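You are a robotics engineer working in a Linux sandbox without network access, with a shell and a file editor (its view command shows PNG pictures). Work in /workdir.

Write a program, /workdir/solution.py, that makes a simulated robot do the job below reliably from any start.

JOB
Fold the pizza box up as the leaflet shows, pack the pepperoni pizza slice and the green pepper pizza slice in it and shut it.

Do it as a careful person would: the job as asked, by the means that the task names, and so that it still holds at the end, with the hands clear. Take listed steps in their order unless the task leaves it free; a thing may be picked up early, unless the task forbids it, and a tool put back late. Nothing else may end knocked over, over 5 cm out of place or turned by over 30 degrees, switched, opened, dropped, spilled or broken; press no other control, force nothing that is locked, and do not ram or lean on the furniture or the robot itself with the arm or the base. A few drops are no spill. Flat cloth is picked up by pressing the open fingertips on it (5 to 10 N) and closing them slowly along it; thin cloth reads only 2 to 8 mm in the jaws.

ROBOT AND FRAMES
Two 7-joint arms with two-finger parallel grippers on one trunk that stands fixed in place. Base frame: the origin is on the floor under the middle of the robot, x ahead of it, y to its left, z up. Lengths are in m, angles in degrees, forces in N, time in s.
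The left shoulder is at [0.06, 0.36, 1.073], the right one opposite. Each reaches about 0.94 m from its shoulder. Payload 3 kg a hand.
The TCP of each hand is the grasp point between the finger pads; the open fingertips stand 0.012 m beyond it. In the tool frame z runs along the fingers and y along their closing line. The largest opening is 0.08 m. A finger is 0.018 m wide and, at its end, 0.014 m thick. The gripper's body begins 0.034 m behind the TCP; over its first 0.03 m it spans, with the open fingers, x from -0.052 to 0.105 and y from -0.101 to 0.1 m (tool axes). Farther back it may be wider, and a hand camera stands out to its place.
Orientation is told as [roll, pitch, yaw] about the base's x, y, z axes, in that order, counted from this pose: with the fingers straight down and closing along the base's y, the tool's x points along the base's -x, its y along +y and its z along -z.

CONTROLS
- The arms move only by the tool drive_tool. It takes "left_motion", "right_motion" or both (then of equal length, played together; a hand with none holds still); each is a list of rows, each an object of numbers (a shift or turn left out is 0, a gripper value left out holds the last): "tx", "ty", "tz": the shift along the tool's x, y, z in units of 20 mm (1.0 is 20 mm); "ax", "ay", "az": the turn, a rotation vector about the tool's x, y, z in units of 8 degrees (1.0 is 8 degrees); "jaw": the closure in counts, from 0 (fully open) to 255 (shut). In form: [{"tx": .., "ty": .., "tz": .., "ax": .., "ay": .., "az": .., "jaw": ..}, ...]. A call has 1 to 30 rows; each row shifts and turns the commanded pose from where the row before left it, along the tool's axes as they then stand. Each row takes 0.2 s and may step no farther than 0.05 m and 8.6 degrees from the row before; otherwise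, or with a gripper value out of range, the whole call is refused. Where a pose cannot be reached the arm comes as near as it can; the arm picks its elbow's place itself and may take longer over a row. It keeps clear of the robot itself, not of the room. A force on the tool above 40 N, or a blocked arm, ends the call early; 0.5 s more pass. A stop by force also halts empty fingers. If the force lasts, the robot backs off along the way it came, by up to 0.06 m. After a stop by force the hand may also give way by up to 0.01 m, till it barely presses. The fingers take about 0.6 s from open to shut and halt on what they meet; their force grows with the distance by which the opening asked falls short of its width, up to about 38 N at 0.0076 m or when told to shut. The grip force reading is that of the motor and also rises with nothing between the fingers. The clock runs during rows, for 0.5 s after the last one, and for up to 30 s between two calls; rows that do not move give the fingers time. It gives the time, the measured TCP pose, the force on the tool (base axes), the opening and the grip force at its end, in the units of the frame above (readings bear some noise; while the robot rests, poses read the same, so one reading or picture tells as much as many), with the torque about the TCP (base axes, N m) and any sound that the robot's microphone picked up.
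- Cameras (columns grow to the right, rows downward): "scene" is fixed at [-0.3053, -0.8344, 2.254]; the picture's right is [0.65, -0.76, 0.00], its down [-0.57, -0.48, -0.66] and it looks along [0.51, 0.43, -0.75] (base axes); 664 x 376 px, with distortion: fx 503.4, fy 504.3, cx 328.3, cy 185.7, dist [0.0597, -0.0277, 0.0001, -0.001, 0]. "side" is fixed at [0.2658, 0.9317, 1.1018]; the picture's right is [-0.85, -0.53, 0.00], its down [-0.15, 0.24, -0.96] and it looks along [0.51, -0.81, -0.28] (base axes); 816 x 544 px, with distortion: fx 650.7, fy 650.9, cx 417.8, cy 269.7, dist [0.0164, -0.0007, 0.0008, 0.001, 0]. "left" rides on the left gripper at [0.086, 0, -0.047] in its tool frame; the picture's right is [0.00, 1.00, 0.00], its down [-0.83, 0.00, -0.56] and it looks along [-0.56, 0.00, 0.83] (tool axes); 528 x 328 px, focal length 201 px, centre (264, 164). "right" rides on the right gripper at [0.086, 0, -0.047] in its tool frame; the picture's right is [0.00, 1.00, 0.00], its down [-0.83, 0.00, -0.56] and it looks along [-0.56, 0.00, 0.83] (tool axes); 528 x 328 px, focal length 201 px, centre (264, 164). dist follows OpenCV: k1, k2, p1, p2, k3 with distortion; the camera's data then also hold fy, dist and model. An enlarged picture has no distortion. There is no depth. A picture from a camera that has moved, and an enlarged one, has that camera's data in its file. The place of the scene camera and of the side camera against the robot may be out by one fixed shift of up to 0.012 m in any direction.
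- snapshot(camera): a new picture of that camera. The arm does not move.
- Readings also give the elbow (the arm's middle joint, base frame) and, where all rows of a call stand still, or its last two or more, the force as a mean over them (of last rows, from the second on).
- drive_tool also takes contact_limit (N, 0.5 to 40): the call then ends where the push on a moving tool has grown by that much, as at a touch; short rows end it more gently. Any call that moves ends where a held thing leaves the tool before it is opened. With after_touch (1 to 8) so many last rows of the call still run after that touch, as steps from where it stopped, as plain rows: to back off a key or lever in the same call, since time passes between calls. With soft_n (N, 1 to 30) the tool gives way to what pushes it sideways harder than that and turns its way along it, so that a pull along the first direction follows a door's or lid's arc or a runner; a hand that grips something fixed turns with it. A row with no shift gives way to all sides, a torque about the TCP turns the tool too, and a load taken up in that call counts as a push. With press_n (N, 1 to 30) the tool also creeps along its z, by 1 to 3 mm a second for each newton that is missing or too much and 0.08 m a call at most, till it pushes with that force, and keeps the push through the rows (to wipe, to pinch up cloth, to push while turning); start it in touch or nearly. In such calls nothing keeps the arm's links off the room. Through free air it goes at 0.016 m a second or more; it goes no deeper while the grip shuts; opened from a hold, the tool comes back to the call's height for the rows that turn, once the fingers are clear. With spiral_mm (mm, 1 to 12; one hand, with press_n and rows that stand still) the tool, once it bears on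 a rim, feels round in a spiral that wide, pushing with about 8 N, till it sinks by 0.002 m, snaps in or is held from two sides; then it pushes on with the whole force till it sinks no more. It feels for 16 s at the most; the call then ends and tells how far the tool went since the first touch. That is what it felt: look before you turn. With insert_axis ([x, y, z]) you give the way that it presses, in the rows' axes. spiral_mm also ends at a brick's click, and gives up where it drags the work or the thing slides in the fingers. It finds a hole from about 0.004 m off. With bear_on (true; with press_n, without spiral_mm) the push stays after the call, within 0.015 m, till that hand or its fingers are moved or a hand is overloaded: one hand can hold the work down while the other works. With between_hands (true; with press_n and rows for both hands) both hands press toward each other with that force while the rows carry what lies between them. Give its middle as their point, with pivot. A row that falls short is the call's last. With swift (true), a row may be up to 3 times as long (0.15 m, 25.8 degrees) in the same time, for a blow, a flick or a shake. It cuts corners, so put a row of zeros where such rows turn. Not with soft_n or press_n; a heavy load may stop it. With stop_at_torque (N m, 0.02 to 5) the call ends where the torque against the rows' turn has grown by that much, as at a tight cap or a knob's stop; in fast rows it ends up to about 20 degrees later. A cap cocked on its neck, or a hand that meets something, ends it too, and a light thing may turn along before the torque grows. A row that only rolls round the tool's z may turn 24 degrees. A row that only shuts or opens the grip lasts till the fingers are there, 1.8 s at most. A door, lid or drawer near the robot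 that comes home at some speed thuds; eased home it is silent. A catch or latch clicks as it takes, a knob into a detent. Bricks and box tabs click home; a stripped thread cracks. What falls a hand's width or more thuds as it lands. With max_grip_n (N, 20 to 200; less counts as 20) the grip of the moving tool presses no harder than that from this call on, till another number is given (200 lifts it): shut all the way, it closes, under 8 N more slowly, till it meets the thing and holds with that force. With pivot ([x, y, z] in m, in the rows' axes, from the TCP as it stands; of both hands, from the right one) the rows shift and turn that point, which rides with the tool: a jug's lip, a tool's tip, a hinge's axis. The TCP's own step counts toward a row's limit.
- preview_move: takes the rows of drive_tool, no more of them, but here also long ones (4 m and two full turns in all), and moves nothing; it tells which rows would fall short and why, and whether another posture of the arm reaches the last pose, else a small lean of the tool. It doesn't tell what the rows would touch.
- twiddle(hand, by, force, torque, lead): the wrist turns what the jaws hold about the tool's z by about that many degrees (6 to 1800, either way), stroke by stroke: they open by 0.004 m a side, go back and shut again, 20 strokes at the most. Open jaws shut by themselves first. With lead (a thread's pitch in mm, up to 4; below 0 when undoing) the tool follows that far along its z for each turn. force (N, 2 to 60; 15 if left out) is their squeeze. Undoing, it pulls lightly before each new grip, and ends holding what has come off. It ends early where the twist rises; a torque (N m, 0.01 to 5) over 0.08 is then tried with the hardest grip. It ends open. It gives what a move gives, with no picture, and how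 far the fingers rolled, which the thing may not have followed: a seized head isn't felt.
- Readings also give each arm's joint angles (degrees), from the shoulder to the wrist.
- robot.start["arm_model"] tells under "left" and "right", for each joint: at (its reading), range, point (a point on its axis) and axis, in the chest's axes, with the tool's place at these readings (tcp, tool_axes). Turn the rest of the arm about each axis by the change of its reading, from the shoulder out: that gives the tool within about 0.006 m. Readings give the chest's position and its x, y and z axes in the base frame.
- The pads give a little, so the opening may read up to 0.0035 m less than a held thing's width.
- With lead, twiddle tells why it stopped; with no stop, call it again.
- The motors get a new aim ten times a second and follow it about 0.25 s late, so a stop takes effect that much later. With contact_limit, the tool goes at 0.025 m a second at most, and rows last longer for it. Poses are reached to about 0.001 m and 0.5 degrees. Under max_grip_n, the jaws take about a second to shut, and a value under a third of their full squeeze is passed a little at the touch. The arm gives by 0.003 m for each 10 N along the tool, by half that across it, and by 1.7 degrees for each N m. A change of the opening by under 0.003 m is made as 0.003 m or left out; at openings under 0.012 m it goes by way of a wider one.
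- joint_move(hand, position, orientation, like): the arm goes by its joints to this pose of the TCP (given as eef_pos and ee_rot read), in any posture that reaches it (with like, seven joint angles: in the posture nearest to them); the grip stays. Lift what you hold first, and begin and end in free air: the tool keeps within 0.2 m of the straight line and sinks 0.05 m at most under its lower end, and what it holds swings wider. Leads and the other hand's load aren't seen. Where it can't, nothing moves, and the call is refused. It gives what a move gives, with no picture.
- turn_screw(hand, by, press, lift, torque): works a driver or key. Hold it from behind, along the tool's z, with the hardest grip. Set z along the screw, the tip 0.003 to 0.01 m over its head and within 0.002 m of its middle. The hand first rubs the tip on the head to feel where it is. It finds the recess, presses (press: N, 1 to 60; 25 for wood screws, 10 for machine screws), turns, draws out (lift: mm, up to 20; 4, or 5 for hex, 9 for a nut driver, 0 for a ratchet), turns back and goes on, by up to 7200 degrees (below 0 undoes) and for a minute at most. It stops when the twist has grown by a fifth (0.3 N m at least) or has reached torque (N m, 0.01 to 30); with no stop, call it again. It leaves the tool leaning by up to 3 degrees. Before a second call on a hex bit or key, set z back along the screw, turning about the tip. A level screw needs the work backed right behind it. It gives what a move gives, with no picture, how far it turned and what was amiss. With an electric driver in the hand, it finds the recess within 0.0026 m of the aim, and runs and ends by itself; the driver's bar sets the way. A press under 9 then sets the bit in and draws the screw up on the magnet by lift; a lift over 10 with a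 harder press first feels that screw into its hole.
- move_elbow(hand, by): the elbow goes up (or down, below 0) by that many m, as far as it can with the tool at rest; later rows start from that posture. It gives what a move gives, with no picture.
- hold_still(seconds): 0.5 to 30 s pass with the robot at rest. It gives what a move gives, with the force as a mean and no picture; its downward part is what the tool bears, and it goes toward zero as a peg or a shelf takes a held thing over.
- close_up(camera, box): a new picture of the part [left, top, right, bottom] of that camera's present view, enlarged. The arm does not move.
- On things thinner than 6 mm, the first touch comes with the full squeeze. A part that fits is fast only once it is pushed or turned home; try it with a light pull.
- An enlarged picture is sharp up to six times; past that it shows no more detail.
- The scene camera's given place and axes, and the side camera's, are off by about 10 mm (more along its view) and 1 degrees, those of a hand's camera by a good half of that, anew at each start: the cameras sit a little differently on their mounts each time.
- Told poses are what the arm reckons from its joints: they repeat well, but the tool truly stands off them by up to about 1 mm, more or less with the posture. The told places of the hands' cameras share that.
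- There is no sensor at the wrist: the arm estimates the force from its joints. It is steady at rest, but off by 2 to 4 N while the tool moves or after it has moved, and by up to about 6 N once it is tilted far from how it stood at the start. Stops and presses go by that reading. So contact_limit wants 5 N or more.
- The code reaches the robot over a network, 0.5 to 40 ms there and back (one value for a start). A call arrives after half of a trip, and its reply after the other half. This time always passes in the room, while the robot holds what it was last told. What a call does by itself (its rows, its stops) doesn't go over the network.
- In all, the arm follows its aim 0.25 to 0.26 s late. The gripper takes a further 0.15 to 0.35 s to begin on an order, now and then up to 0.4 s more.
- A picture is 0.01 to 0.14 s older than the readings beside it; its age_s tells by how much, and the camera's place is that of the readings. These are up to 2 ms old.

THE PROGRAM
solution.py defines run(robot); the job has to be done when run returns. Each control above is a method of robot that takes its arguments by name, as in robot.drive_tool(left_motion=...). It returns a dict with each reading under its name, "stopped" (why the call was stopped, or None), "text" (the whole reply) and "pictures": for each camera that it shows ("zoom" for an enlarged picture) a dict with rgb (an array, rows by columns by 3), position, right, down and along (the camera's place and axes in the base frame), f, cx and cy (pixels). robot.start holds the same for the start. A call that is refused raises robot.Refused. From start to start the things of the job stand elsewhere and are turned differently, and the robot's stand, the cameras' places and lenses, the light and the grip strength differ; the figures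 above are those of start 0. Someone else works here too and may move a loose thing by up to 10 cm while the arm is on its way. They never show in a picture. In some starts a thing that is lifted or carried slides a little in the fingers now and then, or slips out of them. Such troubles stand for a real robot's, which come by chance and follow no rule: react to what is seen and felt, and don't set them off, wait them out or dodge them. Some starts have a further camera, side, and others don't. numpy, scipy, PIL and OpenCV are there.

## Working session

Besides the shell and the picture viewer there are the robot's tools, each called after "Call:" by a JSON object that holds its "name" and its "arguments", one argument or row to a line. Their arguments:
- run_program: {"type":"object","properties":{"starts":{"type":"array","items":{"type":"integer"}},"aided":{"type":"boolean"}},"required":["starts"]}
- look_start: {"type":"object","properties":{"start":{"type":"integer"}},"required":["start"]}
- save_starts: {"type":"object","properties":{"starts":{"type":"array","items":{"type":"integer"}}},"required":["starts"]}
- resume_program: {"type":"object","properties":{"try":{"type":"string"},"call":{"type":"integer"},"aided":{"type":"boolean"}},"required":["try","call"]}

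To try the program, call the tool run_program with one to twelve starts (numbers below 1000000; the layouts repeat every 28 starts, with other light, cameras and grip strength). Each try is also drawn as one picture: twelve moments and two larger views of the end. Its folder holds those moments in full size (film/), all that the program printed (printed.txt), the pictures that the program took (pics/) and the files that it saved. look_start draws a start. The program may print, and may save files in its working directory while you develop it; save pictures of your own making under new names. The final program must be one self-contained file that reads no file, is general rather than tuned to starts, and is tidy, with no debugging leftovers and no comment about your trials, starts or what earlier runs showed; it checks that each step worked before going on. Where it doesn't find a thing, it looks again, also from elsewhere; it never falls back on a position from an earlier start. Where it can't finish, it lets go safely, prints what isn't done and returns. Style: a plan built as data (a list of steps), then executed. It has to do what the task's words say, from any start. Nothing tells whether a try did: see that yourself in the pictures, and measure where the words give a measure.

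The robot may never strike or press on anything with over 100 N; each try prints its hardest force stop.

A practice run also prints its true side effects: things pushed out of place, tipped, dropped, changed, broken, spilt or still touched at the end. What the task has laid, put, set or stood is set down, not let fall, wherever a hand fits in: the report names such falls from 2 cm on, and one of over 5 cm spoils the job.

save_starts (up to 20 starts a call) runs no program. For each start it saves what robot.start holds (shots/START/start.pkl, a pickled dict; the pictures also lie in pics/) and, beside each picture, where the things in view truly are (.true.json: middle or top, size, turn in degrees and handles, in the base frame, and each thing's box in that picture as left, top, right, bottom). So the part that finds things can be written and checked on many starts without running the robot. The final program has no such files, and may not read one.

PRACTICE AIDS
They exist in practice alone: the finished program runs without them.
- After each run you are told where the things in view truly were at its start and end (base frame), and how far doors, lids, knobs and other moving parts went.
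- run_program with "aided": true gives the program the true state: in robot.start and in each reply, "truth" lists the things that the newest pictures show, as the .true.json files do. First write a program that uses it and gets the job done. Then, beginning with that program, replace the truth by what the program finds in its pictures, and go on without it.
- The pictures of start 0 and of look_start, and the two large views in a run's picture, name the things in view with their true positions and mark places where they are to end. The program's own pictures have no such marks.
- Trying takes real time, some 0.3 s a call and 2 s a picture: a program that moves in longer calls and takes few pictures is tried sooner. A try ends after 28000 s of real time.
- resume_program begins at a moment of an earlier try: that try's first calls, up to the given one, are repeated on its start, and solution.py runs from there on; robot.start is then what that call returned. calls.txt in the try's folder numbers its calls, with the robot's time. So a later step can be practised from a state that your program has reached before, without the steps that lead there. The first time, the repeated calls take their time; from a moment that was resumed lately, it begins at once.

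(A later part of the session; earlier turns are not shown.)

View /workdir/runs/139_start733105/film.png

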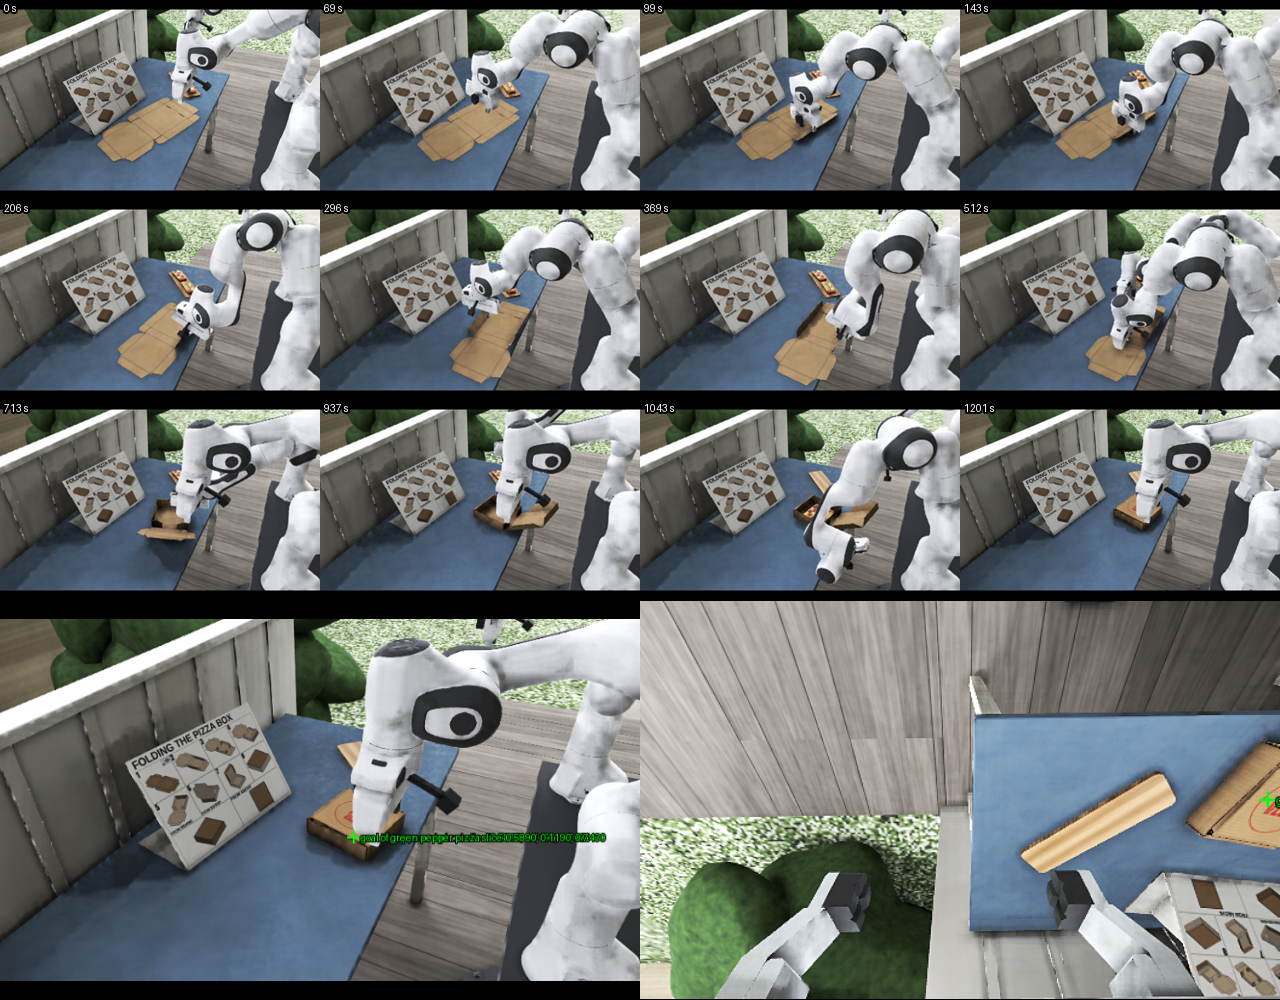

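View /workdir/dev/ends139.png

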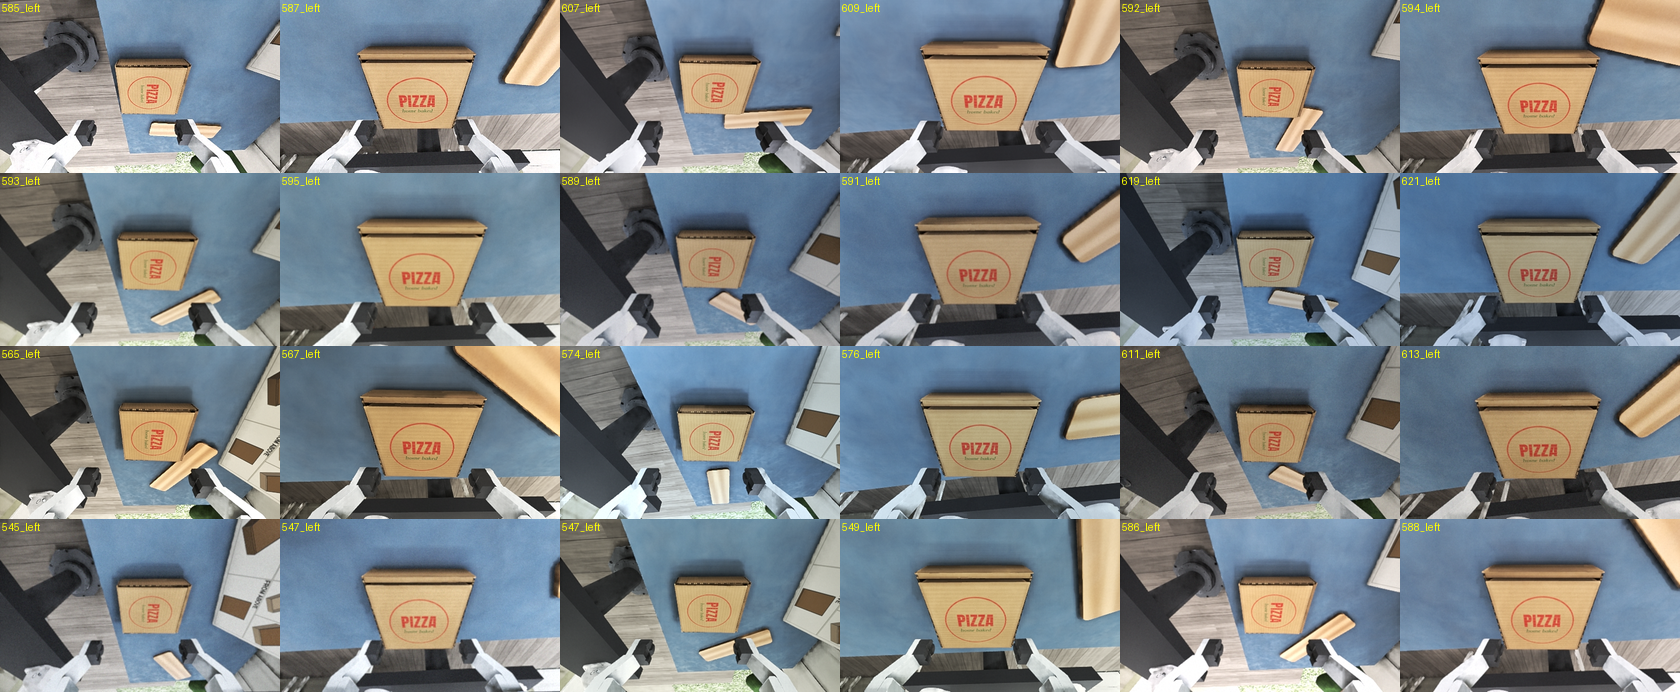

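View /workdir/dev/slip1070.png

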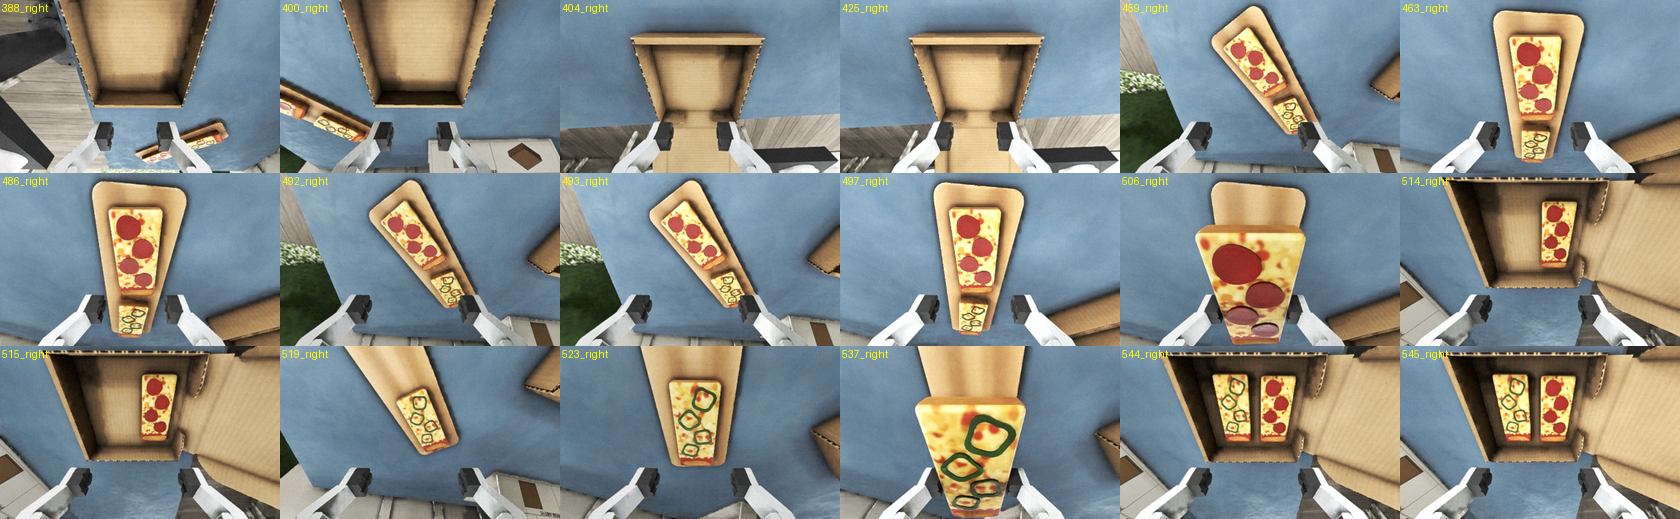

